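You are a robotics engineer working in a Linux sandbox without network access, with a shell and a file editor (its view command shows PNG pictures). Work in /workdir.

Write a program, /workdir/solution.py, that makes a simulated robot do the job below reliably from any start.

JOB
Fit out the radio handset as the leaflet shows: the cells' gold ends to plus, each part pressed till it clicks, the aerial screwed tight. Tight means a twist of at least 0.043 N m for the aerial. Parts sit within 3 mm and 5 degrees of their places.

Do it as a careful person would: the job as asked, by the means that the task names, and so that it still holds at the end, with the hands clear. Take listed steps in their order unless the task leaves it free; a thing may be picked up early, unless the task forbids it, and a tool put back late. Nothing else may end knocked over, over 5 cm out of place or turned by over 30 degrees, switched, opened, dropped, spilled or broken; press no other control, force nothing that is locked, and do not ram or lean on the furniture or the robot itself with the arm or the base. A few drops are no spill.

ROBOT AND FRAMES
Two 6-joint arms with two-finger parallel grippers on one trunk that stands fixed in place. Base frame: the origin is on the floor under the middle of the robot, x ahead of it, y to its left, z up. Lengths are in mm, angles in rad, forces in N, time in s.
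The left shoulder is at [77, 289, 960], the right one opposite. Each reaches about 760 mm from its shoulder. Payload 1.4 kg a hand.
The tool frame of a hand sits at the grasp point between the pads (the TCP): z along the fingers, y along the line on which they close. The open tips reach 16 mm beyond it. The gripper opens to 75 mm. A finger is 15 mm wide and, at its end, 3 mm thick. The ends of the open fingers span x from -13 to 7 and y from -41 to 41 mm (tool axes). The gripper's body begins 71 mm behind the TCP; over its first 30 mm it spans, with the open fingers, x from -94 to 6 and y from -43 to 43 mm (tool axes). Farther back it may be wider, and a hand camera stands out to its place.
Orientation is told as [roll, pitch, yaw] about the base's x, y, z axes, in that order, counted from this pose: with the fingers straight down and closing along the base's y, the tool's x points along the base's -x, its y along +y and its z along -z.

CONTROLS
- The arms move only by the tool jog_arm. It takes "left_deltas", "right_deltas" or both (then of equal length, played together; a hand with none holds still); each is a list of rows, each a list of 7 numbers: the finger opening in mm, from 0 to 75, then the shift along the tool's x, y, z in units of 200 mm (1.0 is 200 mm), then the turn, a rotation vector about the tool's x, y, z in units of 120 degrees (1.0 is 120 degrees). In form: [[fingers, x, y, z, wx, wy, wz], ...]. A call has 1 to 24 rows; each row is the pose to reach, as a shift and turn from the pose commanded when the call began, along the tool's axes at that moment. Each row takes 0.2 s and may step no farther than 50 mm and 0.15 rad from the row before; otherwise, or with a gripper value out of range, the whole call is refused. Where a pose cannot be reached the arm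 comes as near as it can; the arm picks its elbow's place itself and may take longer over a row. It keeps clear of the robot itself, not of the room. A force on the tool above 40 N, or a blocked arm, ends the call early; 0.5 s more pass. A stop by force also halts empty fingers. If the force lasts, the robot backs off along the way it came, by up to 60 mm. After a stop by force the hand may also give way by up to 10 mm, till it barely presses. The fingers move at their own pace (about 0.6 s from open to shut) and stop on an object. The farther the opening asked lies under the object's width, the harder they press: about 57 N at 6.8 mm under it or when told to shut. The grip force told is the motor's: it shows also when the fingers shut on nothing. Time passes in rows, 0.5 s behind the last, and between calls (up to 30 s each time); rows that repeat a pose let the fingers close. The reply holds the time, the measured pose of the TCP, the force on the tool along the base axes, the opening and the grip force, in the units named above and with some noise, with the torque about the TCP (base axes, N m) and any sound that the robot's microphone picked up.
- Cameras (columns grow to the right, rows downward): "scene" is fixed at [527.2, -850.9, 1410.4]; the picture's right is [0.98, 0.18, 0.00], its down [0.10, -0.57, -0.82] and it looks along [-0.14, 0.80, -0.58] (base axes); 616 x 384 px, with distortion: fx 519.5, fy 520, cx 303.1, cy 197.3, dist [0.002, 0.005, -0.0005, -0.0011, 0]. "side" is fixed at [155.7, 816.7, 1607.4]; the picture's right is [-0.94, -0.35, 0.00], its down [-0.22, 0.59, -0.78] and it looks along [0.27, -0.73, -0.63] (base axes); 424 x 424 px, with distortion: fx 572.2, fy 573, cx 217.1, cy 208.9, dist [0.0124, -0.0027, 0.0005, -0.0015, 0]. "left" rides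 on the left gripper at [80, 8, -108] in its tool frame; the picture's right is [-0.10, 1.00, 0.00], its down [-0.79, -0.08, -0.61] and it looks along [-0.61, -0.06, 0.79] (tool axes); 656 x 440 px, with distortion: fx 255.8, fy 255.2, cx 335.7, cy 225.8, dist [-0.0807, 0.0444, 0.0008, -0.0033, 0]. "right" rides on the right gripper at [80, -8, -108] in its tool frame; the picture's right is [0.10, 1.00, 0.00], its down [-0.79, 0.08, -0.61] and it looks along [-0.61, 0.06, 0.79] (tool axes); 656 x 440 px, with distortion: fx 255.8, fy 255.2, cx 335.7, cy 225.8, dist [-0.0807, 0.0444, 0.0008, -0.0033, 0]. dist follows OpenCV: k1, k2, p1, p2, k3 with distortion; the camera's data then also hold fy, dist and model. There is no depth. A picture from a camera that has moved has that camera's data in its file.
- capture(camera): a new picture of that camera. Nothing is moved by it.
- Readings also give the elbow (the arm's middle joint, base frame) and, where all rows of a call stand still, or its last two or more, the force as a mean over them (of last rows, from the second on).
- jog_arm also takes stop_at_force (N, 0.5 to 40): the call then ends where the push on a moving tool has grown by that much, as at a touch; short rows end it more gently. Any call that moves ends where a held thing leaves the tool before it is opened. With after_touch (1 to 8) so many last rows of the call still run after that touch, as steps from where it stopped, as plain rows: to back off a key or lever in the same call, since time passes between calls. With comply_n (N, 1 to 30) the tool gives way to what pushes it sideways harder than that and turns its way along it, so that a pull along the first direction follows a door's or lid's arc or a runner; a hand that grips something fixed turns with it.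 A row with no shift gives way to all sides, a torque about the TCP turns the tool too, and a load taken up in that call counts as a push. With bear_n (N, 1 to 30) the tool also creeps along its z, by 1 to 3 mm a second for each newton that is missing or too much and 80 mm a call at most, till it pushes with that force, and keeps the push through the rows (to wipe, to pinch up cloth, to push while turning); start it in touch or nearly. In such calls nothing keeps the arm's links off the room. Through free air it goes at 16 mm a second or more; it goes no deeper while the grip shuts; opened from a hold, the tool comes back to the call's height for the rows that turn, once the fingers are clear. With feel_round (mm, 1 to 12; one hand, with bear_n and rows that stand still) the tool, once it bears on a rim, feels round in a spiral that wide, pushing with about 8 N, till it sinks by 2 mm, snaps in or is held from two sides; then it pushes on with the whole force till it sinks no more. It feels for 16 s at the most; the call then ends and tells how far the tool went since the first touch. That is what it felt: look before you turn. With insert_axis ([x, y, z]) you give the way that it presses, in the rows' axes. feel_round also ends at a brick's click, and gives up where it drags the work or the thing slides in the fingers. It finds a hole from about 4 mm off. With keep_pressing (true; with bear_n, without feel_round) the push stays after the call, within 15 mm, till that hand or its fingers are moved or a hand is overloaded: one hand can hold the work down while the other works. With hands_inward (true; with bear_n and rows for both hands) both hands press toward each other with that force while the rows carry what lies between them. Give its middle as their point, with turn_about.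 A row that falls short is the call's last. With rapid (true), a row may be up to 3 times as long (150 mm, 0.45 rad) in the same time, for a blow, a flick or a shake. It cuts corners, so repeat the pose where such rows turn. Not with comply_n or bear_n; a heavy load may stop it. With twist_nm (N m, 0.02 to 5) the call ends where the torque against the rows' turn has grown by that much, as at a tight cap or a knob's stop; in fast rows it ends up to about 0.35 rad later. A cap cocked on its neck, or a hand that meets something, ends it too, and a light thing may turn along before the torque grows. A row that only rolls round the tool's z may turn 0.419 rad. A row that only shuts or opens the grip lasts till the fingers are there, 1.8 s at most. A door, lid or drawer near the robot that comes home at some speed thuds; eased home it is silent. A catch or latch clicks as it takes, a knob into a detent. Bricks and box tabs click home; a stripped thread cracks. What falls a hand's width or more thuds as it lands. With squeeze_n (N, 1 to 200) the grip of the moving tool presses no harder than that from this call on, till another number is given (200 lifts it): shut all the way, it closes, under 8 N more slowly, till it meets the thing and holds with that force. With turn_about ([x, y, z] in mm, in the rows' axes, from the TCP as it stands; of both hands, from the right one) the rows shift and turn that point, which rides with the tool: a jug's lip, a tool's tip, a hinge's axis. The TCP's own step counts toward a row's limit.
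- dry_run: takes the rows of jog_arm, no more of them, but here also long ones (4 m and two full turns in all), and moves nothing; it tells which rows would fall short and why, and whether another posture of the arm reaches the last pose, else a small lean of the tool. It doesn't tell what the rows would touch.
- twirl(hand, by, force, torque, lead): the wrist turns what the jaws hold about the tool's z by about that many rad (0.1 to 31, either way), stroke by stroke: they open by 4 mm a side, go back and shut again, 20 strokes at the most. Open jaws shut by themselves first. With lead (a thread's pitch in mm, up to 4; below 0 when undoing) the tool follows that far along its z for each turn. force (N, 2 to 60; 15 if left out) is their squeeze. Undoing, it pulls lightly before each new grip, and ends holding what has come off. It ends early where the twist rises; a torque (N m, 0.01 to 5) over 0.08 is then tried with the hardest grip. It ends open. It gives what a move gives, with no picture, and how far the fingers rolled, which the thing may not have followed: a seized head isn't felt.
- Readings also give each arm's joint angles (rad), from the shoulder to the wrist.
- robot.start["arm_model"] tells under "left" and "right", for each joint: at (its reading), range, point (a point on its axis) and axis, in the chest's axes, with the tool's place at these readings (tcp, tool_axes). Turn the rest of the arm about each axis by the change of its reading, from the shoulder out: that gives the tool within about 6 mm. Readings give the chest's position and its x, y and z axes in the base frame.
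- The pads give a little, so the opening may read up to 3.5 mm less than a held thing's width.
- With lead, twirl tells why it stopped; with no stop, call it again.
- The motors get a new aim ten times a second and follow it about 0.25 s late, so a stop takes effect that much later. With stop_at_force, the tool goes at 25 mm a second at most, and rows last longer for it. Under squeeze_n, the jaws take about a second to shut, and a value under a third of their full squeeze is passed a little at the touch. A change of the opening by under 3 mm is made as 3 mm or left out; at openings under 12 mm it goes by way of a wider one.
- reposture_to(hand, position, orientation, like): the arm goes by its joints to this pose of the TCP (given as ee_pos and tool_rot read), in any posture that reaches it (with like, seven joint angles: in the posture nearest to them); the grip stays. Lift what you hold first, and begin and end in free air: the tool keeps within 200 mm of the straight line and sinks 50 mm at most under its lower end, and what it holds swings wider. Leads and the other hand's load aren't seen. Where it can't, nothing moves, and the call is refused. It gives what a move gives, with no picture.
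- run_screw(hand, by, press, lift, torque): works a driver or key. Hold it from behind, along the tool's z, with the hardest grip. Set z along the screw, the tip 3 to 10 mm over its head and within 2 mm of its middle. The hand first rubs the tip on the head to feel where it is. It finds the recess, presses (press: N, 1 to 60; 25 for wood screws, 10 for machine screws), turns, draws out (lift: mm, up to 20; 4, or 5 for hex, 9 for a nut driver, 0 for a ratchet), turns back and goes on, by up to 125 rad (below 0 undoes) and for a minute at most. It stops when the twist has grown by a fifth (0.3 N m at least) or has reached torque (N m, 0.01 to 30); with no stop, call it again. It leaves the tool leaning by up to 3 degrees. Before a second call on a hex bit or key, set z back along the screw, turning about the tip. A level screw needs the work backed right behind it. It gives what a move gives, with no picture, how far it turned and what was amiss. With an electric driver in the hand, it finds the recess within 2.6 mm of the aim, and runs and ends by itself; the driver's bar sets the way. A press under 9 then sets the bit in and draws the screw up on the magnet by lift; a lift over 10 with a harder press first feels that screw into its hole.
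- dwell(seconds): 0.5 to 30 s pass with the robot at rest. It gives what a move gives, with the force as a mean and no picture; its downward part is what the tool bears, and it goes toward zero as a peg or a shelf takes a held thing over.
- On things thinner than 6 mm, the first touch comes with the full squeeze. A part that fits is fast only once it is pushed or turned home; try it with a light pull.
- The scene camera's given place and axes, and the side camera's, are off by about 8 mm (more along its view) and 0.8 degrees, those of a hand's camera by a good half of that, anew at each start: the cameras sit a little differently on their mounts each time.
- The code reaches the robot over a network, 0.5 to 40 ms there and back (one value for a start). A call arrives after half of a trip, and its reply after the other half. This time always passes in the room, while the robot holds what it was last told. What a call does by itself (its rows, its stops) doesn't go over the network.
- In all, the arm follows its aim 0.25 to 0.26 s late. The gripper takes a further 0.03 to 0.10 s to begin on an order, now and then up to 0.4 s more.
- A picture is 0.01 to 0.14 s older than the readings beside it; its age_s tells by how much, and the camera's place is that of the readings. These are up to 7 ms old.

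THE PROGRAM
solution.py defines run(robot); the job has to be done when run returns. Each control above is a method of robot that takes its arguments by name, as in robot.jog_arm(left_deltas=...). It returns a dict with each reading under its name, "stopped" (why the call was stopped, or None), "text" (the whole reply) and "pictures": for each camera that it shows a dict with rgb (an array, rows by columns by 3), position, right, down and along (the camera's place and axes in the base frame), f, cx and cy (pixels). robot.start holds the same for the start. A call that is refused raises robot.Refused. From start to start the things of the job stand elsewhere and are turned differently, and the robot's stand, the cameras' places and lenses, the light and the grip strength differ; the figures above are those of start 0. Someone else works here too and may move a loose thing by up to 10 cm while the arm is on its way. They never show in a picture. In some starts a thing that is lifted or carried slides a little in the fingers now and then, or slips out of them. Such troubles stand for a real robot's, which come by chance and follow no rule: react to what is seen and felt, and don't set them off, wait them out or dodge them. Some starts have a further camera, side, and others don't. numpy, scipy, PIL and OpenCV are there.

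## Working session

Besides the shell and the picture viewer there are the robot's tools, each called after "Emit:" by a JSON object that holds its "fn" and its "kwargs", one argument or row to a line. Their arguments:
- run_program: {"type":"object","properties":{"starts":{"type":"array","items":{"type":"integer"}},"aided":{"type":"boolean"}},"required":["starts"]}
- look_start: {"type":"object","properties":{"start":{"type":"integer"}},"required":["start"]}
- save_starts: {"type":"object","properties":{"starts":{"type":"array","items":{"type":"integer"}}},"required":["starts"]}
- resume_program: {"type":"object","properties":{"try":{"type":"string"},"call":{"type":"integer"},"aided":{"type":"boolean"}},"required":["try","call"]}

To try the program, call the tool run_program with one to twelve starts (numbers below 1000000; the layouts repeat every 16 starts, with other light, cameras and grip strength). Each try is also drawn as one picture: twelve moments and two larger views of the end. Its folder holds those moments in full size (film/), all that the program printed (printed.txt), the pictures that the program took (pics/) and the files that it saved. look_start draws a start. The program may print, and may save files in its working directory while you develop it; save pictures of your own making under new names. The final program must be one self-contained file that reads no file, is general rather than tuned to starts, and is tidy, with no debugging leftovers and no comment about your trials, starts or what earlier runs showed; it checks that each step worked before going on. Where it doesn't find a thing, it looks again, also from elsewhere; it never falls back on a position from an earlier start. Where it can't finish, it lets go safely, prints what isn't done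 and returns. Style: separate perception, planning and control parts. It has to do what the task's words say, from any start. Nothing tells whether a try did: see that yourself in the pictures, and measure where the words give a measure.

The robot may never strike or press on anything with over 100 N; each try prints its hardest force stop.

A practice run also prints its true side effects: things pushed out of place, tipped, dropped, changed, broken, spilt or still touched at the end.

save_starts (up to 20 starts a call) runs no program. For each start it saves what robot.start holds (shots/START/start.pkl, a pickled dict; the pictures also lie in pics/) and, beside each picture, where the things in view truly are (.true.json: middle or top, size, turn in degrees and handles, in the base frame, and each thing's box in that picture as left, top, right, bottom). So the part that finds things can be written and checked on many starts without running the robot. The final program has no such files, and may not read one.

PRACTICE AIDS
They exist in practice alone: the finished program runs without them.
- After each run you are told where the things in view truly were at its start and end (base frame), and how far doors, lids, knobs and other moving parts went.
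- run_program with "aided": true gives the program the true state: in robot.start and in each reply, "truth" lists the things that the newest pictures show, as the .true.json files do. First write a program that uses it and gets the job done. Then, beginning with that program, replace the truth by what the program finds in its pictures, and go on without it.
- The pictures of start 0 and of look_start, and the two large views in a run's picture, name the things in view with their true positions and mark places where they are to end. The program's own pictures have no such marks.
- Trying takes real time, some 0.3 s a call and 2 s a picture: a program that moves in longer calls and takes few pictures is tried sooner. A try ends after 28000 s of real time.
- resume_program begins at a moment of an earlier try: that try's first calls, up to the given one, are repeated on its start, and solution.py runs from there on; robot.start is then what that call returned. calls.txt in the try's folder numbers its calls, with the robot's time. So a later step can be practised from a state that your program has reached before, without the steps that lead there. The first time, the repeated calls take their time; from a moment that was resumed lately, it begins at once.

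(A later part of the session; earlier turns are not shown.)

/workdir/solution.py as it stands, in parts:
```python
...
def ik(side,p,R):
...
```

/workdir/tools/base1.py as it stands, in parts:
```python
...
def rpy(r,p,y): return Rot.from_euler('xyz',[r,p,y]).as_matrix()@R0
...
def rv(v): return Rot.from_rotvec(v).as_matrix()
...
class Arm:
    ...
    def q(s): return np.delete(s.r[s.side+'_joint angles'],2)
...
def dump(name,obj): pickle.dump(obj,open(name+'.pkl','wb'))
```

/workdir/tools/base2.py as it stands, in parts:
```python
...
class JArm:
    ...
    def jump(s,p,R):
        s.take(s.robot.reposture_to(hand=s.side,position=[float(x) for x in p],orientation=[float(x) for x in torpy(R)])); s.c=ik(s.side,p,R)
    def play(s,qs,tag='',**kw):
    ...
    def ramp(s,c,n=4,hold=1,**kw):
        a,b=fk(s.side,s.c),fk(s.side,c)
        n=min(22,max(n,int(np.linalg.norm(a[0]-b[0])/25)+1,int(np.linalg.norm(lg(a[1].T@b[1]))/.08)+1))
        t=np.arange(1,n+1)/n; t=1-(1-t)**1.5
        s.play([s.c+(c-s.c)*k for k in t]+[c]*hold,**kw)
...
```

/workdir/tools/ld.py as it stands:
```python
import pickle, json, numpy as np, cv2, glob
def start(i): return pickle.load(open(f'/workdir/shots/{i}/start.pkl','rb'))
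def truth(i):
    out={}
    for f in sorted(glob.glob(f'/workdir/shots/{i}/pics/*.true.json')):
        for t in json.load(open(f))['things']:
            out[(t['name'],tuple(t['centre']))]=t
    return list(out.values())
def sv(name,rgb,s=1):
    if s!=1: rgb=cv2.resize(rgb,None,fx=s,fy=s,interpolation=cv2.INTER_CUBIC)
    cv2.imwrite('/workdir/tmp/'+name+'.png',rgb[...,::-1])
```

Emit:
{"fn": "run_program", "kwargs": {
  "starts": [4]
}}

```text
start 4: the program ran to its end; ended at 321 s after 192 calls; force stops 0; side effects: none; picture: runs/005_start4/film.png
truly, at the start (base frame, mm): radio handset middle [479.0, -11.0, 767.0], turned 2.0 degrees; green cell middle [612.0, -224.0, 747.0], turned 29.0 degrees; green cell middle [464.0, -132.0, 747.0], turned -8.0 degrees; cell cover middle [570.0, 140.0, 752.0], turned 147.0 degrees; crystal middle [433.0, 95.0, 744.0], turned 85.0 degrees; red stick knob middle [495.0, 205.0, 750.0], turned 173.0 degrees; blue stick knob middle [660.0, 227.0, 750.0], turned -169.0 degrees; aerial middle [527.0, -192.0, 798.0], turned -97.0 degrees; cell holder middle [475.0, -186.0, 750.0], turned -97.0 degrees; black two-by-two sloped brick middle [455.0, -325.0, 752.0], turned 94.0 degrees; black two-by-two sloped brick middle [530.0, -325.0, 752.0], turned 97.0 degrees; yellow two-by-two sloped brick middle [455.0, -415.0, 752.0], turned 87.0 degrees; red two-by-two sloped brick middle [605.0, -325.0, 752.0], turned -90.0 degrees; red two-by-two sloped brick middle [530.0, -415.0, 752.0], turned 92.0 degrees
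truly, at the end (base frame, mm): radio handset middle [479.0, -11.0, 767.0], turned 2.0 degrees; green cell middle [612.0, -224.0, 747.0], turned 29.0 degrees; green cell middle [464.0, -132.0, 747.0], turned -8.0 degrees; cell cover middle [574.0, 138.0, 752.0], turned 149.0 degrees; crystal middle [433.0, 95.0, 744.0], turned 85.0 degrees; red stick knob middle [495.0, 205.0, 750.0], turned 173.0 degrees; blue stick knob middle [660.0, 227.0, 750.0], turned -169.0 degrees; aerial middle [527.0, -192.0, 798.0], turned -97.0 degrees; black two-by-two sloped brick middle [455.0, -325.0, 752.0], turned 94.0 degrees; yellow two-by-two sloped brick middle [455.0, -415.0, 752.0], turned 87.0 degrees; cell holder middle [475.0, -186.0, 750.0], turned -97.0 degrees; black two-by-two sloped brick middle [530.0, -325.0, 752.0], turned 97.0 degrees; red two-by-two sloped brick middle [530.0, -415.0, 752.0], turned 92.0 degrees; leaflet middle [799.0, -18.0, 873.0], turned -90.0 degrees; red two-by-two sloped brick middle [605.0, -325.0, 752.0], turned -90.0 degrees; toy wheel middle [535.0, -511.0, 754.0], turned to 0.0 degrees (shut 0.0, open 360.0)
truly, parts that move: toy wheel turns from 0 (shut) to 360 (open) degrees: 0 at the start, 0 to 0 on the way, 0 at the end
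.02]
25 [497.8 136.2 756.6] [0.42 0.45 0.06] [ -0.53  56.64  -3.49 -39.92 -14.75   8.26] [-4.1, 1.94, 7.11] [0.09, 0.1, 0.0]
30 [497.9 135.8 756. ] [0.31 0.49 0.06] [ -0.59  64.58  -0.32 -51.24 -12.76   8.22] [-4.01, 1.9, 8.04] [0.04, 0.1, 0.01]
40 [497.4 135.6 755. ] [-0.39  0.89  0.11] [  3.56  81.22   3.38 -75.05   0.92  11.54] [-7.08, 3.3, 13.11] [0.04, 0.09, -0.01]
50 [497.4 134.9 754.1] [-0.52  1.19  0.11] [   3.38   96.1    12.87 -103.82    4.47   11.47] [-7.31, 4.13, 16.29] [0.11, 0.07, 0.0]
60 [497.7 135.2 753.2] [-0.62  1.41  0.16] [   5.1   113.03   18.42 -129.62    7.12   12.29] [-7.42, 4.28, 20.06] [0.22, 0.06, 0.02]
40 [498.  135.2 755.1] [-0.62  1.41  0.16] [  5.26  70.41  23.66 -92.23   7.11  12.46] [-1.84, 2.4, 16.52] [0.19, 0.02, -0.01]
20 [498.1 135.  756.9] [-0.7   1.38  0.16] [  5.29  32.47  18.79 -48.55   8.21  12.49] [1.32, 0.69, 9.65] [0.14, 0.02, -0.01]
0 [497.7 135.  758.6] [-0.6   1.46  0.1 ] [ 4.64 -2.56  8.24 -4.85  7.   12.85] [3.42, -0.47, 3.27] [0.06, -0.07, -0.06]
servo [3.6  0.57] rot [0.35 0.11 0.23] [  9.  26.   5.  12.  17.  10.  -9. -35. -14.  -8. -13. -14.]
servo [2.56 2.67 3.01 3.   2.89 0.98] rot [ 0.29 -0.47 -0.22] [  9.  27.  16.  12.  16.  10.  -9. -35. -14. -17. -13. -14.]
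clock: 315.4
left_ee_pos: [500.6, 135.9, 758.7]
left_tool_rot: [0.007, -0.305, -0.206]
left_force: [-4.5, 3.0, 6.7]
left_mean force: [-1.64, 0.93, 5.36]
left_wrist_torque: [0.0, 0.12, 0.01]
left_width: 0.0
left_grip_force: 43.7
left_joint angles: [0.361, 0.876, 0.0, 1.464, 0.499, 1.625, 0.148]
left_elbow: [268.0, 221.0, 1129.1]
right_ee_pos: [300.5, -300.8, 949.5]
right_tool_rot: [-0.009, 0.021, -0.01]
right_force: [
clock: 318.0
left_ee_pos: [501.1, 135.7, 756.6]
left_tool_rot: [0.01, -0.288, -0.207]
left_force: [-8.6, 2.6, 15.6]
left_mean force: [-7.59, 2.81, 12.99]
left_wrist_torque: [0.0, 0.14, 0.02]
left_width: 0.0
left_grip_force: 43.2
left_joint angles: [0.361, 0.897, 0.0, 1.433, 0.529, 1.625, 0.148]
left_elbow: [272.2, 220.1, 1125.1]
right_ee_pos: [300.5, -300.8, 949.5]
right_tool_rot: [-0.009, 0.021, -0.01]
right_force: 
clock: 320.5
left_ee_pos: [502.2, 136.0, 754.0]
left_tool_rot: [0.016, -0.256, -0.209]
left_force: [-10.1, 3.4, 22.8]
left_mean force: [-9.6, 3.08, 20.78]
left_wrist_torque: [0.05, 0.26, 0.05]
left_width: 0.0
left_grip_force: 43.6
left_joint angles: [0.361, 0.932, 0.0, 1.372, 0.586, 1.625, 0.147]
left_elbow: [276.9, 217.9, 1117.1]
right_ee_pos: [300.5, -300.8, 949.5]
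right_tool_rot: [-0.009, 0.021, -0.01]
right_force
```

```bash
cd /workdir; head -62 runs/005_start4/printed.txt
```

```text
servo [2.98 2.12 1.62 1.28 2.61 1.44 2.91 2.  ] rot [0.11 0.3  0.01] [  6.  25.  13.  19.  14.  13.  -2. -31. -28. -17. -13. -12.]
servo [1.1  2.47 0.84 0.7  0.79 1.12 1.46 2.72] rot [ 0.   -0.55 -0.17] [  3.  25.   6.  12.  12.  13.  -4. -39. -15. -12. -13. -12.]
servo [3.35 2.31 2.2  5.53 0.83 2.09 6.85 0.73] rot [-0.05 -0.03  0.12] [  1.  23.  -3.   9.  10.  13.  -1. -33. -12.  -4. -12. -12.]
servo [4.1  4.72 6.3  2.55 3.75 0.51 0.59 1.3 ] rot [-0.1  -0.08  0.11] [ -0.  24.   5.  14.  10.  12.  -9. -33. -19. -13. -12. -12.]
servo [0.94 2.32 1.46 1.8  1.64 1.28 1.05 1.43] rot [-0.05 -0.25 -0.12] [  2.  23.   8.  11.   5.  12.  -9. -32. -17.  -9.  -9. -12.]
servo [1.74 1.82 1.29 1.6  2.55 1.12 0.93 0.93] rot [ 0.03 -0.1   0.11] [ -2.  27.   6.   7.   5.  12.  -6. -35. -16.  -7.  -9. -12.]
servo [6.4  6.17 3.68 5.99 2.01 4.07 3.39 3.09] rot [0.07 0.4  0.21] [  4.  25.   5.   1.   3.  13.  -2. -28. -13.  -6. -13. -13.]
servo [1.64 2.29 1.73 0.56 1.94 3.3  0.63 1.41] rot [-0.03 -0.16 -0.01] [  2.  25.   7.   8.   2.  13.  -0. -23. -13.  -2. -12. -13.]
servo [2.52 0.54 0.69 1.44 3.35 1.09 1.75 1.44] rot [-0.18 -0.33  0.12] [  1.  26.   8.  17.   2.  13.  -2. -23. -17.  -6. -11. -12.]
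servo [4.96 4.91 4.83 3.39 1.87 1.43 0.98 0.55] rot [ 0.1   0.19 -0.15] [  6.  26.  11.  18.  13.  15.  -2. -33. -21. -14. -11. -14.]
servo [2.15 2.99 2.04 1.27 2.01 0.97 1.14 3.11] rot [-0.2  -0.33  0.18] [  3.  22.   7.  11.   9.  11.  -1. -27. -16.  -7.  -9. -13.]
servo [2.64 2.48 1.09 2.49 1.57 0.78 1.39 1.45] rot [-0.05 -0.21  0.07] [ -0.  21.   9.   9.   9.  12.  -4. -27. -13.  -9.  -9. -14.]
servo [3.89 3.64 1.64 0.86 2.54 2.48 1.54 0.24] rot [-0.11  0.04 -0.06] [ -2.  21.   8.  12.   5.  12.  -8. -29. -17.  -6. -10. -14.]
servo [1.91 2.09 1.99 0.96 2.02 0.86 1.42 0.95] rot [ 0.03  0.12 -0.1 ] [ -2.  18.  12.   6.   3.  12.  -9. -30. -12.  -8. -10. -14.]
servo [0.96 0.89 1.09 0.77 0.87 0.95 0.89 2.09] rot [-0.07 -0.27  0.13] [  3.  15.  13.   6.   3.  10.  -9. -23. -13. -12. -10. -14.]
servo [6.5  6.4  4.31 2.49 3.15 2.56 4.04 4.14] rot [0.06 0.28 0.06] [  4.  19.   2.   5.   3.  10.  -9. -23.   2.  -6. -10. -14.]
5 [500.  134.7 760.3] [-0.17 -0.26  0.17] [  3.7  -14.35  -1.33  -2.28   1.24   7.58] [6.15, -1.94, -1.04] [-0.02, 0.09, -0.02]
10 [500.4 134.8 758.3] [-0.19 -0.37  0.17] [ 4.06 -8.79  0.05 -7.24  0.95  7.94] [2.53, -0.52, -0.45] [0.02, -0.01, -0.03]
15 [500.7 134.7 757.9] [-0.21 -0.48  0.17] [  3.97  -0.31   2.09 -15.79   0.65   7.86] [-0.65, 0.62, 0.21] [0.03, 0.01, 0.01]
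20 [503.8 133.3 756.9] [-0.43 -1.26  0.17] [  3.1    7.16   5.66 -12.83  -0.44   7.02] [-0.06, 0.48, 0.6] [0.03, 0.02, -0.04]
25 [505.4 132.8 756.3] [-0.62 -1.63  0.17] [  3.54  15.69   7.51 -16.     0.51   7.49] [-0.43, 0.76, 1.17] [0.01, 0.09, -0.05]
30 [507.8 132.1 755.8] [-0.83 -2.11  0.16] [  4.05  22.57  13.31 -19.49   1.18   8.04] [-0.95, 0.75, 1.49] [0.03, 0.07, -0.04]
40 [507.8 131.8 754.9] [-0.83 -2.11  0.16] [  3.5   39.44  16.51 -39.55   1.16   7.49] [-0.11, 0.82, 3.85] [0.02, 0.1, -0.01]
50 [507.8 132.  753.9] [-0.83 -2.11  0.16] [  3.86  58.56  14.73 -56.89   1.18   7.85] [0.69, -0.08, 7.62] [0.11, 0.07, -0.02]
60 [508.1 132.1 753.4] [-0.82 -2.06  0.28] [  4.43  76.13  17.9  -78.61   1.27   6.42] [-7.62, 3.74, 11.64] [-0.05, 0.0, -0.03]
40 [508.3 132.1 754.8] [-0.82 -2.06  0.28] [  4.56  35.29  24.28 -44.16   1.27   6.55] [-4.66, 1.63, 7.79] [0.0, -0.07, -0.02]
20 [507.4 132.1 756.3] [-0.8  -1.94  0.16] [ 3.93  3.36 12.76 -2.69  1.62  7.9 ] [4.67, -1.93, 4.19] [0.07, -0.04, -0.06]
0 [499.  135.3 759.1] [0.   0.   0.29] [  3.91 -24.31  -7.44   8.54   0.     5.79] [-1.11, 0.83, -1.21] [0.0, -0.09, 0.0]
servo [13.57  8.45  4.66  2.09] rot [-0.19 -0.37  0.23] [  4.  19.   3.  10.   3.  10.  -9. -35.  -4.  -6. -10. -14.]
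servo [5.56 3.02 1.91 0.91] rot [ 0.28  0.06 -0.23] [ 10.  23.   9.  10.  18.  10.  -9. -35.  -4. -14. -10. -14.]
5 [502.8 134.3 765.5] [ 0.11 -0.49 -0.14] [  8.83 -27.12  16.95 -21.58  13.41   3.28] [4.5, -1.22, -1.2] [0.01, 0.07, -0.05]
10 [504.8 133.6 765.2] [-0.12 -1.09 -0.18] [  9.03 -16.22  15.79 -20.1   13.81   4.2 ] [3.28, -0.72, -0.7] [-0.02, 0.07, 0.01]
15 [506.9 132.8 765.1] [-0.35 -1.68 -0.29] [  9.17  -5.17  15.15 -19.24  14.62   5.99] [3.08, -0.21, -0.16] [0.0, 0.08, -0.03]
20 [508.1 132.2 764.1] [-0.54 -2.11 -0.22] [  8.99   5.02  12.61 -18.8   14.5    4.57] [1.95, -0.26, 0.74] [-0.02, 0.08, -0.06]
25 [511.1 130.5 764.6] [-0.78 -2.77 -0.21] [  7.78  14.46  17.42 -21.    13.74   3.43] [1.22, 0.21, 1.61] [-0.04, 0.12, -0.07]
30 [513.4 129.6 764.6] [-0.97 -3.43 -0.29] [  7.45  25.83  15.96 -18.82  13.23   4.92] [0.52, 0.55, 2.34] [-0.02, 0.11, -0.04]
40 [513.5 129.8 762. ] [-0.97 -3.43 -0.29] [  7.95  44.52  15.87 -37.39  13.45   5.37] [-0.69, 1.0, 5.62] [-0.05, 0.12, -0.01]
50 [513.5 129.7 761. ] [-0.97 -3.43 -0.29] [  7.74  67.43  15.33 -59.77  13.35   5.18] [-3.83, 1.78, 9.97] [0.02, 0.17, -0.02]
60 [513.6 129.9 759.7] [-0.83 -3.51 -0.33] [  7.23  90.74  12.15 -79.26  10.9    6.56] [-7.08, 2.65, 16.01] [0.07, 0.24, -0.02]
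40 [513.6 129.8 761.5] [-0.73 -3.54 -0.29] [  6.29  43.21  15.78 -35.71   8.51   5.7 ] [-4.31, 1.76, 12.29] [0.03, 0.16, -0.01]
20 [513.8 129.5 763.7] [-0.74 -3.59 -0.23] [ 5.7  -0.54 13.3  11.39  7.65  4.33] [1.1, -0.25, 4.07] [-0.02, 0.0, -0.05]
0 [504.9 133.3 764.7] [ 0.18 -1.44 -0.25] [  5.86 -37.61   4.9   16.13   6.48   5.21] [3.1, -0.98, -2.33] [-0.05, -0.05, -0.05]
servo [4.94 2.79] rot [ 0.69  0.21 -0.31] [ 10.  23.   9.  10.  18.  10.  -9. -35. -11. -14. -10. -14.]
servo [2.41 0.78] rot [ 0.27 -0.1   0.06] [ 10.  26.   5.  12.  18.  10.  -9. -35. -13.  -8. -13. -14.]
5 [498.7 136.  761.6] [0.37 0.16 0.06] [ -0.61  28.49 -13.17   2.99 -15.22   8.21] [-4.41, 1.27, 1.28] [0.07, -0.04, -0.03]
10 [497.4 136.2 757.8] [0.46 0.56 0.06] [ -0.83  29.08  -9.39  -8.45 -14.95   7.96] [-3.92, 1.18, 1.37] [0.07, 0.07, -0.02]
15 [497.5 136.  757.3] [0.42 0.45 0.06] [ -1.11  39.08  -9.46 -16.4  -14.74   7.69] [-4.53, 1.73, 3.97] [0.07, 0.02, -0.04]
20 [497.5 136.  756.9] [0.42 0.45 0.06] [ -1.11  48.14  -7.24 -27.67 -14.74   7.69] [-5.55, 2.45, 5.41] [0.02, 0.04, -0.02]
25 [497.8 136.2 756.6] [0.42 0.45 0.06] [ -0.53  56.64  -3.49 -39.92 -14.75   8.26] [-4.1, 1.94, 7.11] [0.09, 0.1, 0.0]
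30 [497.9 135.8 756. ] [0.31 0.49 0.06] [ -0.59  64.58  -0.32 -51.24 -12.76   8.22] [-4.01, 1.9, 8.04] [0.04, 0.1, 0.01]
40 [497.4 135.6 755. ] [-0.39  0.89  0.11] [  3.56  81.22   3.38 -75.05   0.92  11.54] [-7.08, 3.3, 13.11] [0.04, 0.09, -0.01]
50 [497.4 134.9 754.1] [-0.52  1.19  0.11] [   3.38   96.1    12.87 -103.82    4.47   11.47] [-7.31, 4.13, 16.29] [0.11, 0.07, 0.0]
60 [497.7 135.2 753.2] [-0.62  1.41  0.16] [   5.1   113.03   18.42 -129.62    7.12   12.29] [-7.42, 4.28, 20.06] [0.22, 0.06, 0.02]
40 [498.  135.2 755.1] [-0.62  1.41  0.16] [  5.26  70.41  23.66 -92.23   7.11  12.46] [-1.84, 2.4, 16.52] [0.19, 0.02, -0.01]
20 [498.1 135.  756.9] [-0.7   1.38  0.16] [  5.29  32.47  18.79 -48.55   8.21  12.49] [1.32, 0.69, 9.65] [0.14, 0.02, -0.01]
0 [497.7 135.  758.6] [-0.6   1.46  0.1 ] [ 4.64 -2.56  8.24 -4.85  7.   12.85] [3.42, -0.47, 3.27] [0.06, -0.07, -0.06]
servo [3.6  0.57] rot [0.35 0.11 0.23] [  9.  26.   5.  12.  17.  10.  -9. -35. -14.  -8. -13. -14.]
servo [2.56 2.67 3.01 3.   2.89 0.98] rot [ 0.29 -0.47 -0.22] [  9.  27.  16.  12.  16.  10.  -9. -35. -14. -17. -13. -14.]
clock: 315.4
left_ee_pos: [500.6, 135.9, 758.7]
left_tool_rot: [0.007, -0.305, -0.206]
left_force: [-4.5, 3.0, 6.7]
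```

```bash
cd /workdir; cat tools/base1.py tools/base2.py > solution.py; cat >> solution.py <<'E'
def run(robot):
    np.set_printoptions(formatter={'float':lambda x:'%5.1f'%x})
    L=JArm(robot,'left'); Rr=JArm(robot,'right')
    Rr.jump([300,-300,950],rpy(0,0,0))
    p,R=np.array([480,150,840.]),rpy(0,-0.25,-0.3)
    L.jump(p,R); qt=L.c.copy(); D=np.array([10,32,22,20,16,16])/1000
    rng=np.random.default_rng(0)
    def show(tag): print(tag,(L.q-qt)*1000,L.p-p)
    for n,a0,a1 in ((12,1.6,.5),(20,1.5,.6),(20,2.,.3)):
      print('dither',n)
      for k in range(5):
        L.ramp(qt+rng.normal(size=6)*.03)
        L.play([qt]*2+[qt+D*a*(-1)**i for i,a in enumerate(np.linspace(a0,a1,n))]+[qt]); show('')
    sg=np.array([1,1,1,-1,1,1])
    for n in (3,6,10):
      print('stroke',n)
      for k in range(5):
        L.ramp(qt+rng.normal(size=6)*.02)
        a=qt-sg*(D+.03); b=qt+sg*D*.8; t=np.arange(1,n+1)/n
        L.play([a]*4+[a+(b-a)*x for x in t]+[b]*2); show('')
    for s_ in (1,-1):
      print('pulse',s_)
      L.play([qt]*2+[qt+D*a*(-1)**i for i,a in enumerate(np.linspace(1.6,.5,12))]+[qt])
      for a in (.6,.8,1,1.1,1.2,1.3,1.4,1.6,1.8,2.2):
        q0=L.q.copy(); L.play([q0+s_*D*a,q0]); print(a,(L.q-q0)*1000)
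E
```

```text
(no output)
```

Emit:
{"fn": "run_program", "kwargs": {
  "starts": [4]
}}

```text
start 4: the program crashed; ended at 4 s after 4 calls; force stops 0; side effects: none; picture: runs/006_start4/film.png
truly, at the start (base frame, mm): radio handset middle [479.0, -11.0, 767.0], turned 2.0 degrees; green cell middle [612.0, -224.0, 747.0], turned 29.0 degrees; green cell middle [464.0, -132.0, 747.0], turned -8.0 degrees; cell cover middle [570.0, 140.0, 752.0], turned 147.0 degrees; crystal middle [433.0, 95.0, 744.0], turned 85.0 degrees; red stick knob middle [495.0, 205.0, 750.0], turned 173.0 degrees; blue stick knob middle [660.0, 227.0, 750.0], turned -169.0 degrees; aerial middle [527.0, -192.0, 798.0], turned -97.0 degrees; cell holder middle [475.0, -186.0, 750.0], turned -97.0 degrees; black two-by-two sloped brick middle [455.0, -325.0, 752.0], turned 94.0 degrees; black two-by-two sloped brick middle [530.0, -325.0, 752.0], turned 97.0 degrees; yellow two-by-two sloped brick middle [455.0, -415.0, 752.0], turned 87.0 degrees; red two-by-two sloped brick middle [605.0, -325.0, 752.0], turned -90.0 degrees; red two-by-two sloped brick middle [530.0, -415.0, 752.0], turned 92.0 degrees
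truly, at the end (base frame, mm): radio handset middle [479.0, -11.0, 767.0], turned 2.0 degrees; green cell middle [612.0, -224.0, 747.0], turned 29.0 degrees; green cell middle [464.0, -132.0, 747.0], turned -8.0 degrees; cell cover middle [570.0, 140.0, 752.0], turned 147.0 degrees; crystal middle [433.0, 95.0, 744.0], turned 85.0 degrees; red stick knob middle [495.0, 205.0, 750.0], turned 173.0 degrees; blue stick knob middle [660.0, 227.0, 750.0], turned -169.0 degrees; aerial middle [527.0, -192.0, 798.0], turned -97.0 degrees; black two-by-two sloped brick middle [455.0, -325.0, 752.0], turned 94.0 degrees; yellow two-by-two sloped brick middle [455.0, -415.0, 752.0], turned 87.0 degrees; cell holder middle [475.0, -186.0, 750.0], turned -97.0 degrees; black two-by-two sloped brick middle [530.0, -325.0, 752.0], turned 97.0 degrees; red two-by-two sloped brick middle [530.0, -415.0, 752.0], turned 92.0 degrees; leaflet middle [799.0, -18.0, 873.0], turned -90.0 degrees; red two-by-two sloped brick middle [605.0, -325.0, 752.0], turned -90.0 degrees; toy wheel middle [535.0, -511.0, 754.0], turned to 0.0 degrees (shut 0.0, open 360.0)
truly, parts that move: toy wheel turns from 0 (shut) to 360 (open) degrees: 0 at the start, 0 to 0 on the way, 0 at the end
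dither 12
Traceback (most recent call last):
  File "solution.py", line 114, in run
    L.play([qt]*2+[qt+D*a*(-1)**i for i,a in enumerate(np.linspace(a0,a1,n))]+[qt]); show('')
    ~~~~~~^^^^^^^^^^^^^^^^^^^^^^^^^^^^^^^^^^^^^^^^^^^^^^^^^^^^^^^^^^^^^^^^^^^^^^^^^
  File "solution.py", line 79, in play
    s.take(s.robot.jog_arm(**{s.side+'_deltas':rows},**kw)); s.c=np.array(qs[-1])
           ~~~~~~~~~~~~~~~^^^^^^^^^^^^^^^^^^^^^^^^^^^^^^^^
Refused: row 4 steps farther than a row can; nothing moved
```

```bash
cd /workdir; head -22 runs/006_start4/printed.txt
```

```text
dither 12
Traceback (most recent call last):
  File "solution.py", line 114, in run
    L.play([qt]*2+[qt+D*a*(-1)**i for i,a in enumerate(np.linspace(a0,a1,n))]+[qt]); show('')
    ~~~~~~^^^^^^^^^^^^^^^^^^^^^^^^^^^^^^^^^^^^^^^^^^^^^^^^^^^^^^^^^^^^^^^^^^^^^^^^^
  File "solution.py", line 79, in play
    s.take(s.robot.jog_arm(**{s.side+'_deltas':rows},**kw)); s.c=np.array(qs[-1])
           ~~~~~~~~~~~~~~~^^^^^^^^^^^^^^^^^^^^^^^^^^^^^^^^
Refused: row 4 steps farther than a row can; nothing moved
```

```bash
cd /workdir; sed -i 's|D=np.array(\[10,32,22,20,16,16\])/1000|D=np.array([10,32,-22,-20,-16,16])/1000|; s|sg=np.array(\[1,1,1,-1,1,1\])|sg=np.sign(D)|; s|a=qt-sg\*(D+.03); b=qt+sg\*D\*.8|a=qt-D-sg*.025; b=qt+D*.8|; s|L.play(\[a\]\*4+|L.play([(a+L.c)/2]+[a]*3+|' solution.py; tail -14 solution.py
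```

```text
        L.ramp(qt+rng.normal(size=6)*.03)
        L.play([qt]*2+[qt+D*a*(-1)**i for i,a in enumerate(np.linspace(a0,a1,n))]+[qt]); show('')
    sg=np.sign(D)
    for n in (3,6,10):
      print('stroke',n)
      for k in range(5):
        L.ramp(qt+rng.normal(size=6)*.02)
        a=qt-D-sg*.025; b=qt+D*.8; t=np.arange(1,n+1)/n
        L.play([(a+L.c)/2]+[a]*3+[a+(b-a)*x for x in t]+[b]*2); show('')
    for s_ in (1,-1):
      print('pulse',s_)
      L.play([qt]*2+[qt+D*a*(-1)**i for i,a in enumerate(np.linspace(1.6,.5,12))]+[qt])
      for a in (.6,.8,1,1.1,1.2,1.3,1.4,1.6,1.8,2.2):
        q0=L.q.copy(); L.play([q0+s_*D*a,q0]); print(a,(L.q-q0)*1000)
```

Emit:
{"fn": "run_program", "kwargs": {
  "starts": [4]
}}

```text
start 4: the program crashed; ended at 63 s after 24 calls; force stops 0; side effects: none; picture: runs/007_start4/film.png
truly, at the start (base frame, mm): radio handset middle [479.0, -11.0, 767.0], turned 2.0 degrees; green cell middle [612.0, -224.0, 747.0], turned 29.0 degrees; green cell middle [464.0, -132.0, 747.0], turned -8.0 degrees; cell cover middle [570.0, 140.0, 752.0], turned 147.0 degrees; crystal middle [433.0, 95.0, 744.0], turned 85.0 degrees; red stick knob middle [495.0, 205.0, 750.0], turned 173.0 degrees; blue stick knob middle [660.0, 227.0, 750.0], turned -169.0 degrees; aerial middle [527.0, -192.0, 798.0], turned -97.0 degrees; cell holder middle [475.0, -186.0, 750.0], turned -97.0 degrees; black two-by-two sloped brick middle [455.0, -325.0, 752.0], turned 94.0 degrees; black two-by-two sloped brick middle [530.0, -325.0, 752.0], turned 97.0 degrees; yellow two-by-two sloped brick middle [455.0, -415.0, 752.0], turned 87.0 degrees; red two-by-two sloped brick middle [605.0, -325.0, 752.0], turned -90.0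 degrees; red two-by-two sloped brick middle [530.0, -415.0, 752.0], turned 92.0 degrees
truly, at the end (base frame, mm): radio handset middle [479.0, -11.0, 767.0], turned 2.0 degrees; green cell middle [612.0, -224.0, 747.0], turned 29.0 degrees; green cell middle [464.0, -132.0, 747.0], turned -8.0 degrees; cell cover middle [570.0, 140.0, 752.0], turned 147.0 degrees; crystal middle [433.0, 95.0, 744.0], turned 85.0 degrees; red stick knob middle [495.0, 205.0, 750.0], turned 173.0 degrees; blue stick knob middle [660.0, 227.0, 750.0], turned -169.0 degrees; aerial middle [527.0, -192.0, 798.0], turned -97.0 degrees; black two-by-two sloped brick middle [455.0, -325.0, 752.0], turned 94.0 degrees; yellow two-by-two sloped brick middle [455.0, -415.0, 752.0], turned 87.0 degrees; cell holder middle [475.0, -186.0, 750.0], turned -97.0 degrees; black two-by-two sloped brick middle [530.0, -325.0, 752.0], turned 97.0 degrees; red two-by-two sloped brick middle [530.0, -415.0, 752.0], turned 92.0 degrees; red two-by-two sloped brick middle [605.0, -325.0, 752.0], turned -90.0 degrees; leaflet middle [799.0, -18.0, 873.0], turned -90.0 degrees; toy wheel middle [535.0, -511.0, 754.0], turned to 0.0 degrees (shut 0.0, open 360.0)
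truly, parts that move: toy wheel turns from 0 (shut) to 360 (open) degrees: 0 at the start, 0 to 0 on the way, 0 at the end
dither 12
 [  2.9  -1.7   4.6  -1.3 -10.9   4.8] [ -2.0  -2.8  -0.4]
 [  4.9   3.9  -0.8  -8.6  -9.5   4.7] [  0.4  -4.4  -1.3]
 [ -0.8   5.2  -0.8  -5.8  -8.4   2.1] [  0.6  -1.4  -1.9]
 [  0.6   4.7   7.5   1.7  -4.7   3.6] [ -3.6   0.0  -3.9]
 [  5.5   6.7   0.6   0.4  -7.0   1.6] [ -2.3  -3.1  -3.0]
dither 20
 [ -3.4   6.5  -2.4   2.6  -6.9   1.6] [ -0.5   0.5  -2.2]
 [ -2.1   5.5   1.5   5.6  -7.9   6.8] [ -2.6   0.2  -2.8]
 [  5.0   5.9   2.4   0.0   5.9   5.0] [ -1.9  -0.9  -3.1]
 [  3.8  11.7   6.4  -5.8   5.6   4.8] [ -2.3  -0.2  -6.5]
 [ -1.3  10.8   2.0   0.9  -7.9  -1.1] [ -2.3   0.1  -5.1]
dither 20
Traceback (most recent call last):
  File "solution.py", line 114, in run
    L.play([qt]*2+[qt+D*a*(-1)**i for i,a in enumerate(np.linspace(a0,a1,n))]+[qt]); show('')
    ~~~~~~^^^^^^^^^^^^^^^^^^^^^^^^^^^^^^^^^^^^^^^^^^^^^^^^^^^^^^^^^^^^^^^^^^^^^^^^^
  File "solution.py", line 79, in play
    s.take(s.robot.jog_arm(**{s.side+'_deltas':rows},**kw)); s.c=np.array(qs[-1])
           ~~~~~~~~~~~~~~~^^^^^^^^^^^^^^^^^^^^^^^^^^^^^^^^
Refused: row 4 steps farther than a row can; nothing moved
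```

```bash
cd /workdir; head -22 runs/007_start4/printed.txt
```

```text
dither 12
 [  2.9  -1.7   4.6  -1.3 -10.9   4.8] [ -2.0  -2.8  -0.4]
 [  4.9   3.9  -0.8  -8.6  -9.5   4.7] [  0.4  -4.4  -1.3]
 [ -0.8   5.2  -0.8  -5.8  -8.4   2.1] [  0.6  -1.4  -1.9]
 [  0.6   4.7   7.5   1.7  -4.7   3.6] [ -3.6   0.0  -3.9]
 [  5.5   6.7   0.6   0.4  -7.0   1.6] [ -2.3  -3.1  -3.0]
dither 20
 [ -3.4   6.5  -2.4   2.6  -6.9   1.6] [ -0.5   0.5  -2.2]
 [ -2.1   5.5   1.5   5.6  -7.9   6.8] [ -2.6   0.2  -2.8]
 [  5.0   5.9   2.4   0.0   5.9   5.0] [ -1.9  -0.9  -3.1]
 [  3.8  11.7   6.4  -5.8   5.6   4.8] [ -2.3  -0.2  -6.5]
 [ -1.3  10.8   2.0   0.9  -7.9  -1.1] [ -2.3   0.1  -5.1]
dither 20
Traceback (most recent call last):
  File "solution.py", line 114, in run
    L.play([qt]*2+[qt+D*a*(-1)**i for i,a in enumerate(np.linspace(a0,a1,n))]+[qt]); show('')
    ~~~~~~^^^^^^^^^^^^^^^^^^^^^^^^^^^^^^^^^^^^^^^^^^^^^^^^^^^^^^^^^^^^^^^^^^^^^^^^^
  File "solution.py", line 79, in play
```

```bash
cd /workdir; sed -i 's|for n,a0,a1 in .*:|for n,a0,a1 in ():|' solution.py
```

```text
(no output)
```

Emit:
{"fn": "run_program", "kwargs": {
  "starts": [4]
}}

```text
start 4: the program ran to its end; ended at 96 s after 54 calls; force stops 0; side effects: none; picture: runs/008_start4/film.png
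truly, at the start (base frame, mm): radio handset middle [479.0, -11.0, 767.0], turned 2.0 degrees; green cell middle [612.0, -224.0, 747.0], turned 29.0 degrees; green cell middle [464.0, -132.0, 747.0], turned -8.0 degrees; cell cover middle [570.0, 140.0, 752.0], turned 147.0 degrees; crystal middle [433.0, 95.0, 744.0], turned 85.0 degrees; red stick knob middle [495.0, 205.0, 750.0], turned 173.0 degrees; blue stick knob middle [660.0, 227.0, 750.0], turned -169.0 degrees; aerial middle [527.0, -192.0, 798.0], turned -97.0 degrees; cell holder middle [475.0, -186.0, 750.0], turned -97.0 degrees; black two-by-two sloped brick middle [455.0, -325.0, 752.0], turned 94.0 degrees; black two-by-two sloped brick middle [530.0, -325.0, 752.0], turned 97.0 degrees; yellow two-by-two sloped brick middle [455.0, -415.0, 752.0], turned 87.0 degrees; red two-by-two sloped brick middle [605.0, -325.0, 752.0], turned -90.0 degrees; red two-by-two sloped brick middle [530.0, -415.0, 752.0], turned 92.0 degrees
truly, at the end (base frame, mm): radio handset middle [479.0, -11.0, 767.0], turned 2.0 degrees; green cell middle [612.0, -224.0, 747.0], turned 29.0 degrees; green cell middle [464.0, -132.0, 747.0], turned -8.0 degrees; cell cover middle [570.0, 140.0, 752.0], turned 147.0 degrees; crystal middle [433.0, 95.0, 744.0], turned 85.0 degrees; red stick knob middle [495.0, 205.0, 750.0], turned 173.0 degrees; blue stick knob middle [660.0, 227.0, 750.0], turned -169.0 degrees; aerial middle [527.0, -192.0, 798.0], turned -97.0 degrees; black two-by-two sloped brick middle [455.0, -325.0, 752.0], turned 94.0 degrees; yellow two-by-two sloped brick middle [455.0, -415.0, 752.0], turned 87.0 degrees; cell holder middle [475.0, -186.0, 750.0], turned -97.0 degrees; black two-by-two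 sloped brick middle [530.0, -325.0, 752.0], turned 97.0 degrees; red two-by-two sloped brick middle [530.0, -415.0, 752.0], turned 92.0 degrees; red two-by-two sloped brick middle [605.0, -325.0, 752.0], turned -90.0 degrees; toy wheel middle [535.0, -511.0, 754.0], turned to 0.0 degrees (shut 0.0, open 360.0); leaflet middle [799.0, -18.0, 873.0], turned -90.0 degrees
truly, parts that move: toy wheel turns from 0 (shut) to 360 (open) degrees: 0 at the start, 0 to 0 on the way, 0 at the end
stroke 3
 [  1.7   0.9   5.4  -2.1   2.3   1.7] [ -1.4   0.0  -1.7]
 [  1.9   2.2  -0.7   2.6   1.0   4.8] [ -0.9  -0.6  -0.8]
 [ -0.4   1.7  -0.2   0.6   3.8  -0.4] [  0.0   0.9  -0.7]
 [  3.7  -5.3   6.6  -0.9   6.9   3.6] [ -1.4  -0.2   0.6]
 [ -1.1  -0.7  -1.9  -0.4   1.1   3.8] [  0.9   0.2   0.8]
stroke 6
 [ -1.4   5.7  -1.7   0.2   4.5  -1.3] [  0.3   1.4  -2.0]
 [ -1.6   5.5  -4.6   7.2   2.8   0.5] [ -0.5   1.4  -1.3]
 [  1.2   0.7   5.1  -5.6   3.3   5.1] [ -0.4  -0.1  -1.5]
 [  0.0  -2.0   5.1  -2.8   5.7   3.0] [ -0.4   1.0  -0.4]
 [ -1.2   1.4   1.6  -0.9   2.9  -0.1] [ -0.1   1.1  -1.0]
stroke 10
 [ -1.1  -0.7   3.8   1.1   5.8   3.8] [ -0.9   1.7  -0.7]
 [  0.4   0.9   4.5  -1.1   5.7   3.4] [ -1.0   1.0  -1.5]
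 [  0.5   3.9  -2.6   4.9   6.1   5.4] [ -0.6   0.8  -1.1]
 [  1.1  -0.9   2.2  -4.1   3.9   2.9] [  0.4  -0.1  -0.1]
 [  0.8  -1.0   5.2  -2.2   2.6   2.8] [ -1.0   0.3  -0.9]
pulse 1
0.6 [ -0.1   0.4  -0.6   0.3  -0.0  -0.1]
0.8 [ -0.1   0.2  -0.3   0.2   1.5   1.8]
1 [ -0.1   0.2  -0.8   0.6  -0.0  -0.1]
1.1 [  0.1   0.5  -0.8   0.4   0.0   0.1]
1.2 [ -0.8  -1.4   2.5  -2.1  -0.2  -0.8]
1.3 [  0.8   0.9  -1.5   0.6   0.2   0.7]
1.4 [ -0.1   1.2   1.0  -4.3  -0.9  -0.1]
1.6 [  0.5   4.0  -1.2  -4.8  -0.8   0.4]
1.8 [ -2.6   9.5  -2.5  -7.2  -5.4   2.3]
2.2 [  1.6  19.9 -16.1  -8.0  -3.3   5.4]
pulse -1
0.6 [ -1.1   2.2  -1.4   0.1  -1.8   0.8]
0.8 [ -0.3   0.2  -0.4   0.2  -0.1  -0.3]
1 [ -0.4   0.4  -0.4   0.9   0.3   1.6]
1.1 [  0.4  -1.1   2.7   1.6   1.9   0.4]
1.2 [ -1.0  -2.0   3.0  -1.0  -0.2  -1.0]
1.3 [  0.1   1.6   5.3   3.1  -0.5   0.2]
1.4 [  0.7  -0.1  16.2   1.9   0.1  -0.2]
1.6 [  1.3   0.2   5.9   4.9   0.5   0.4]
1.8 [ -1.4  -3.0  19.0   1.2   2.0  -1.2]
2.2 [  0.5  -3.4  14.8   4.7   3.2  -6.3]
```

```bash
cd /workdir; cat tools/base1.py tools/base2.py > solution.py; cat >> solution.py <<'E'
def run(robot):
    L=JArm(robot,'left'); Rr=JArm(robot,'right'); pics=[]
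    Rr.jump([300,-300,980],rpy(0,0,0))
    L.jump([330,200,1000],rpy(0,0,0))
    for w in (75,50,20,0):
        L.w=w; L.play([L.c]*5); pics.append((('own',w),robot.capture(camera='left'),L.r))
    L.w=20; L.play([L.c]*5)
    first=True
    for R in (rpy(0,-1.5,-1.4)@rv([0,0,1.57]),rpy(0,-1.5,-1.4),rpy(0,-1.5,-1.4)@rv([0,0,-1.57])):
        L.jump([345,-40,925],R)
        if first: Rr.jump([390,-90,1030],rpy(0,-.15,0.3)); first=False
        pics.append((('other',),robot.capture(camera='right'),L.r))
    Rr.jump([300,-300,980],rpy(0,0,0))
    L.jump([330,200,1000],rpy(0,0,0))
    for tilt,p in ((.7,[350,-89,850]),(.3,[350,-89,880])):
        Rr.jump(p,rpy(0,-tilt,0)); pics.append((('aer',),robot.capture(camera='right'),Rr.r))
    for yaw in (0,-1):
        Rr.jump([330,-210,800],rpy(0,-.5,yaw)); pics.append((('cell',),robot.capture(camera='right'),Rr.r))
    dump('log',pics)
E
```

```text
(no output)
```

Emit:
{"fn": "run_program", "kwargs": {
  "starts": [12]
}}

```text
start 12: the program crashed; ended at 12 s after 13 calls; force stops 0; side effects: none; picture: runs/009_start12/film.png
truly, at the start (base frame, mm): radio handset middle [345.0, 84.0, 767.0], turned -147.0 degrees; green cell middle [466.0, -96.0, 747.0], turned 112.0 degrees; green cell middle [300.0, -202.0, 747.0], turned -60.0 degrees; cell cover middle [521.0, 26.0, 752.0], turned -53.0 degrees; crystal middle [551.0, 187.0, 744.0], turned -166.0 degrees; red stick knob middle [538.0, 143.0, 750.0], turned 30.0 degrees; blue stick knob middle [620.0, 81.0, 750.0], turned 153.0 degrees; aerial middle [293.0, -89.0, 798.0], turned -137.0 degrees; cell holder middle [257.0, -51.0, 750.0], turned -137.0 degrees; black two-by-two sloped brick middle [180.0, -216.0, 752.0], turned 52.0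 degrees; red two-by-two sloped brick middle [233.0, -269.0, 752.0], turned -135.0 degrees; leaflet middle [614.0, -150.0, 873.0], turned -137.0 degrees
truly, at the end (base frame, mm): radio handset middle [345.0, 84.0, 767.0], turned -147.0 degrees; green cell middle [466.0, -96.0, 747.0], turned 112.0 degrees; green cell middle [300.0, -202.0, 747.0], turned -60.0 degrees; cell cover middle [521.0, 26.0, 752.0], turned -53.0 degrees; crystal middle [551.0, 187.0, 744.0], turned -166.0 degrees; red stick knob middle [538.0, 143.0, 750.0], turned 30.0 degrees; blue stick knob middle [620.0, 81.0, 750.0], turned 153.0 degrees; aerial middle [293.0, -89.0, 798.0], turned -137.0 degrees; cell holder middle [257.0, -51.0, 750.0], turned -137.0 degrees; red two-by-two sloped brick middle [233.0, -269.0, 752.0], turned -135.0 degrees; leaflet middle [614.0, -150.0, 873.0], turned -137.0 degrees; grey two-by-four building plate middle [170.0, -332.0, 745.0], turned -127.0 degrees; black two-by-two sloped brick middle [180.0, -216.0, 752.0], turned 52.0 degrees; leaflet middle [201.0, -568.0, 873.0], turned -135.0 degrees
Traceback (most recent call last):
  File "solution.py", line 112, in run
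    if first: Rr.jump([390,-90,1030],rpy(0,-.15,0.3)); first=False
              ~~~~~~~^^^^^^^^^^^^^^^^^^^^^^^^^^^^^^^^
  File "solution.py", line 74, in jump
    s.take(s.robot.reposture_to(hand=s.side,position=[float(x) for x in p],orientation=[float(x) for x in torpy(R)])); s.c=ik(s.side,p,R)
           ~~~~~~~~~~~~~~~~~~~~^^^^^^^^^^^^^^^^^^^^^^^^^^^^^^^^^^^^^^^^^^^^^^^^^^^^^^^^^^^^^^^^^^^^^^^^^^^^^^^^^^^^^
Refused: it found no way there; nothing moved
```

```bash
cd /workdir; sed -i 's|Rr.jump(\[390,-90,1030\],rpy(0,-.15,0.3))|Rr.jump([375,-75,1010],rpy(0,-.42,0.3))|' solution.py; python3 -c "
exec(open('solution.py').read())
print(ik('right',[375,-75,1010],rpy(0,-.42,0.3)))
for R in (rpy(0,-1.5,-1.4)@rv([0,0,1.57]),rpy(0,-1.5,-1.4),rpy(0,-1.5,-1.4)@rv([0,0,-1.57])): print(ik('left',[345,-40,925],R))"
```

```text
[0.64 0.24 1.45 1.06 1.71 0.32]
[ 0.71  0.52  2.63 -1.49  0.88 -1.63]
[ 0.61  0.36  2.49 -1.19  0.78 -0.07]
[ 0.51  0.61  2.37 -1.29  0.69  1.48]
```

Emit:
{"fn": "run_program", "kwargs": {
  "starts": [12]
}}

```text
start 12: the program ran to its end; ended at 23 s after 28 calls; force stops 0; side effects: none; picture: runs/010_start12/film.png
truly, at the start (base frame, mm): radio handset middle [345.0, 84.0, 767.0], turned -147.0 degrees; green cell middle [466.0, -96.0, 747.0], turned 112.0 degrees; green cell middle [300.0, -202.0, 747.0], turned -60.0 degrees; cell cover middle [521.0, 26.0, 752.0], turned -53.0 degrees; crystal middle [551.0, 187.0, 744.0], turned -166.0 degrees; red stick knob middle [538.0, 143.0, 750.0], turned 30.0 degrees; blue stick knob middle [620.0, 81.0, 750.0], turned 153.0 degrees; aerial middle [293.0, -89.0, 798.0], turned -137.0 degrees; cell holder middle [257.0, -51.0, 750.0], turned -137.0 degrees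; black two-by-two sloped brick middle [180.0, -216.0, 752.0], turned 52.0 degrees; red two-by-two sloped brick middle [233.0, -269.0, 752.0], turned -135.0 degrees; leaflet middle [614.0, -150.0, 873.0], turned -137.0 degrees
truly, at the end (base frame, mm): radio handset middle [345.0, 84.0, 767.0], turned -147.0 degrees; green cell middle [466.0, -96.0, 747.0], turned 112.0 degrees; green cell middle [300.0, -202.0, 747.0], turned -60.0 degrees; cell cover middle [521.0, 26.0, 752.0], turned -53.0 degrees; crystal middle [551.0, 187.0, 744.0], turned -166.0 degrees; red stick knob middle [538.0, 143.0, 750.0], turned 30.0 degrees; blue stick knob middle [620.0, 81.0, 750.0], turned 153.0 degrees; aerial middle [293.0, -89.0, 798.0], turned -137.0 degrees; red two-by-two sloped brick middle [233.0, -269.0, 752.0], turned -135.0 degrees; black two-by-two sloped brick middle [180.0, -216.0, 752.0], turned 52.0 degrees; cell holder middle [257.0, -51.0, 750.0], turned -137.0 degrees; grey two-by-four building plate middle [170.0, -332.0, 745.0], turned -127.0 degrees; leaflet middle [614.0, -150.0, 873.0], turned -137.0 degrees; leaflet middle [201.0, -568.0, 873.0], turned -135.0 degrees
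```

```bash
cd /workdir; cat > /tmp/a.py <<'E'
import sys; sys.path.insert(0,'/workdir/tools')
from ld import *; from cam import *
pics=pickle.load(open('runs/010_start12/log.pkl','rb'))
ims=[list(p[1]['pictures'].values())[0]['rgb'] for p in pics]
ims=[(255*(i/255)**.7).astype(np.uint8) for i in ims]
sel=[ims[i] for i in (0,2,3,4,5,6,7,8,9)]
sv('a',np.vstack([np.hstack(sel[i:i+3]) for i in (0,3,6)]))
E
python3 /tmp/a.py
```

```text
(no output)
```

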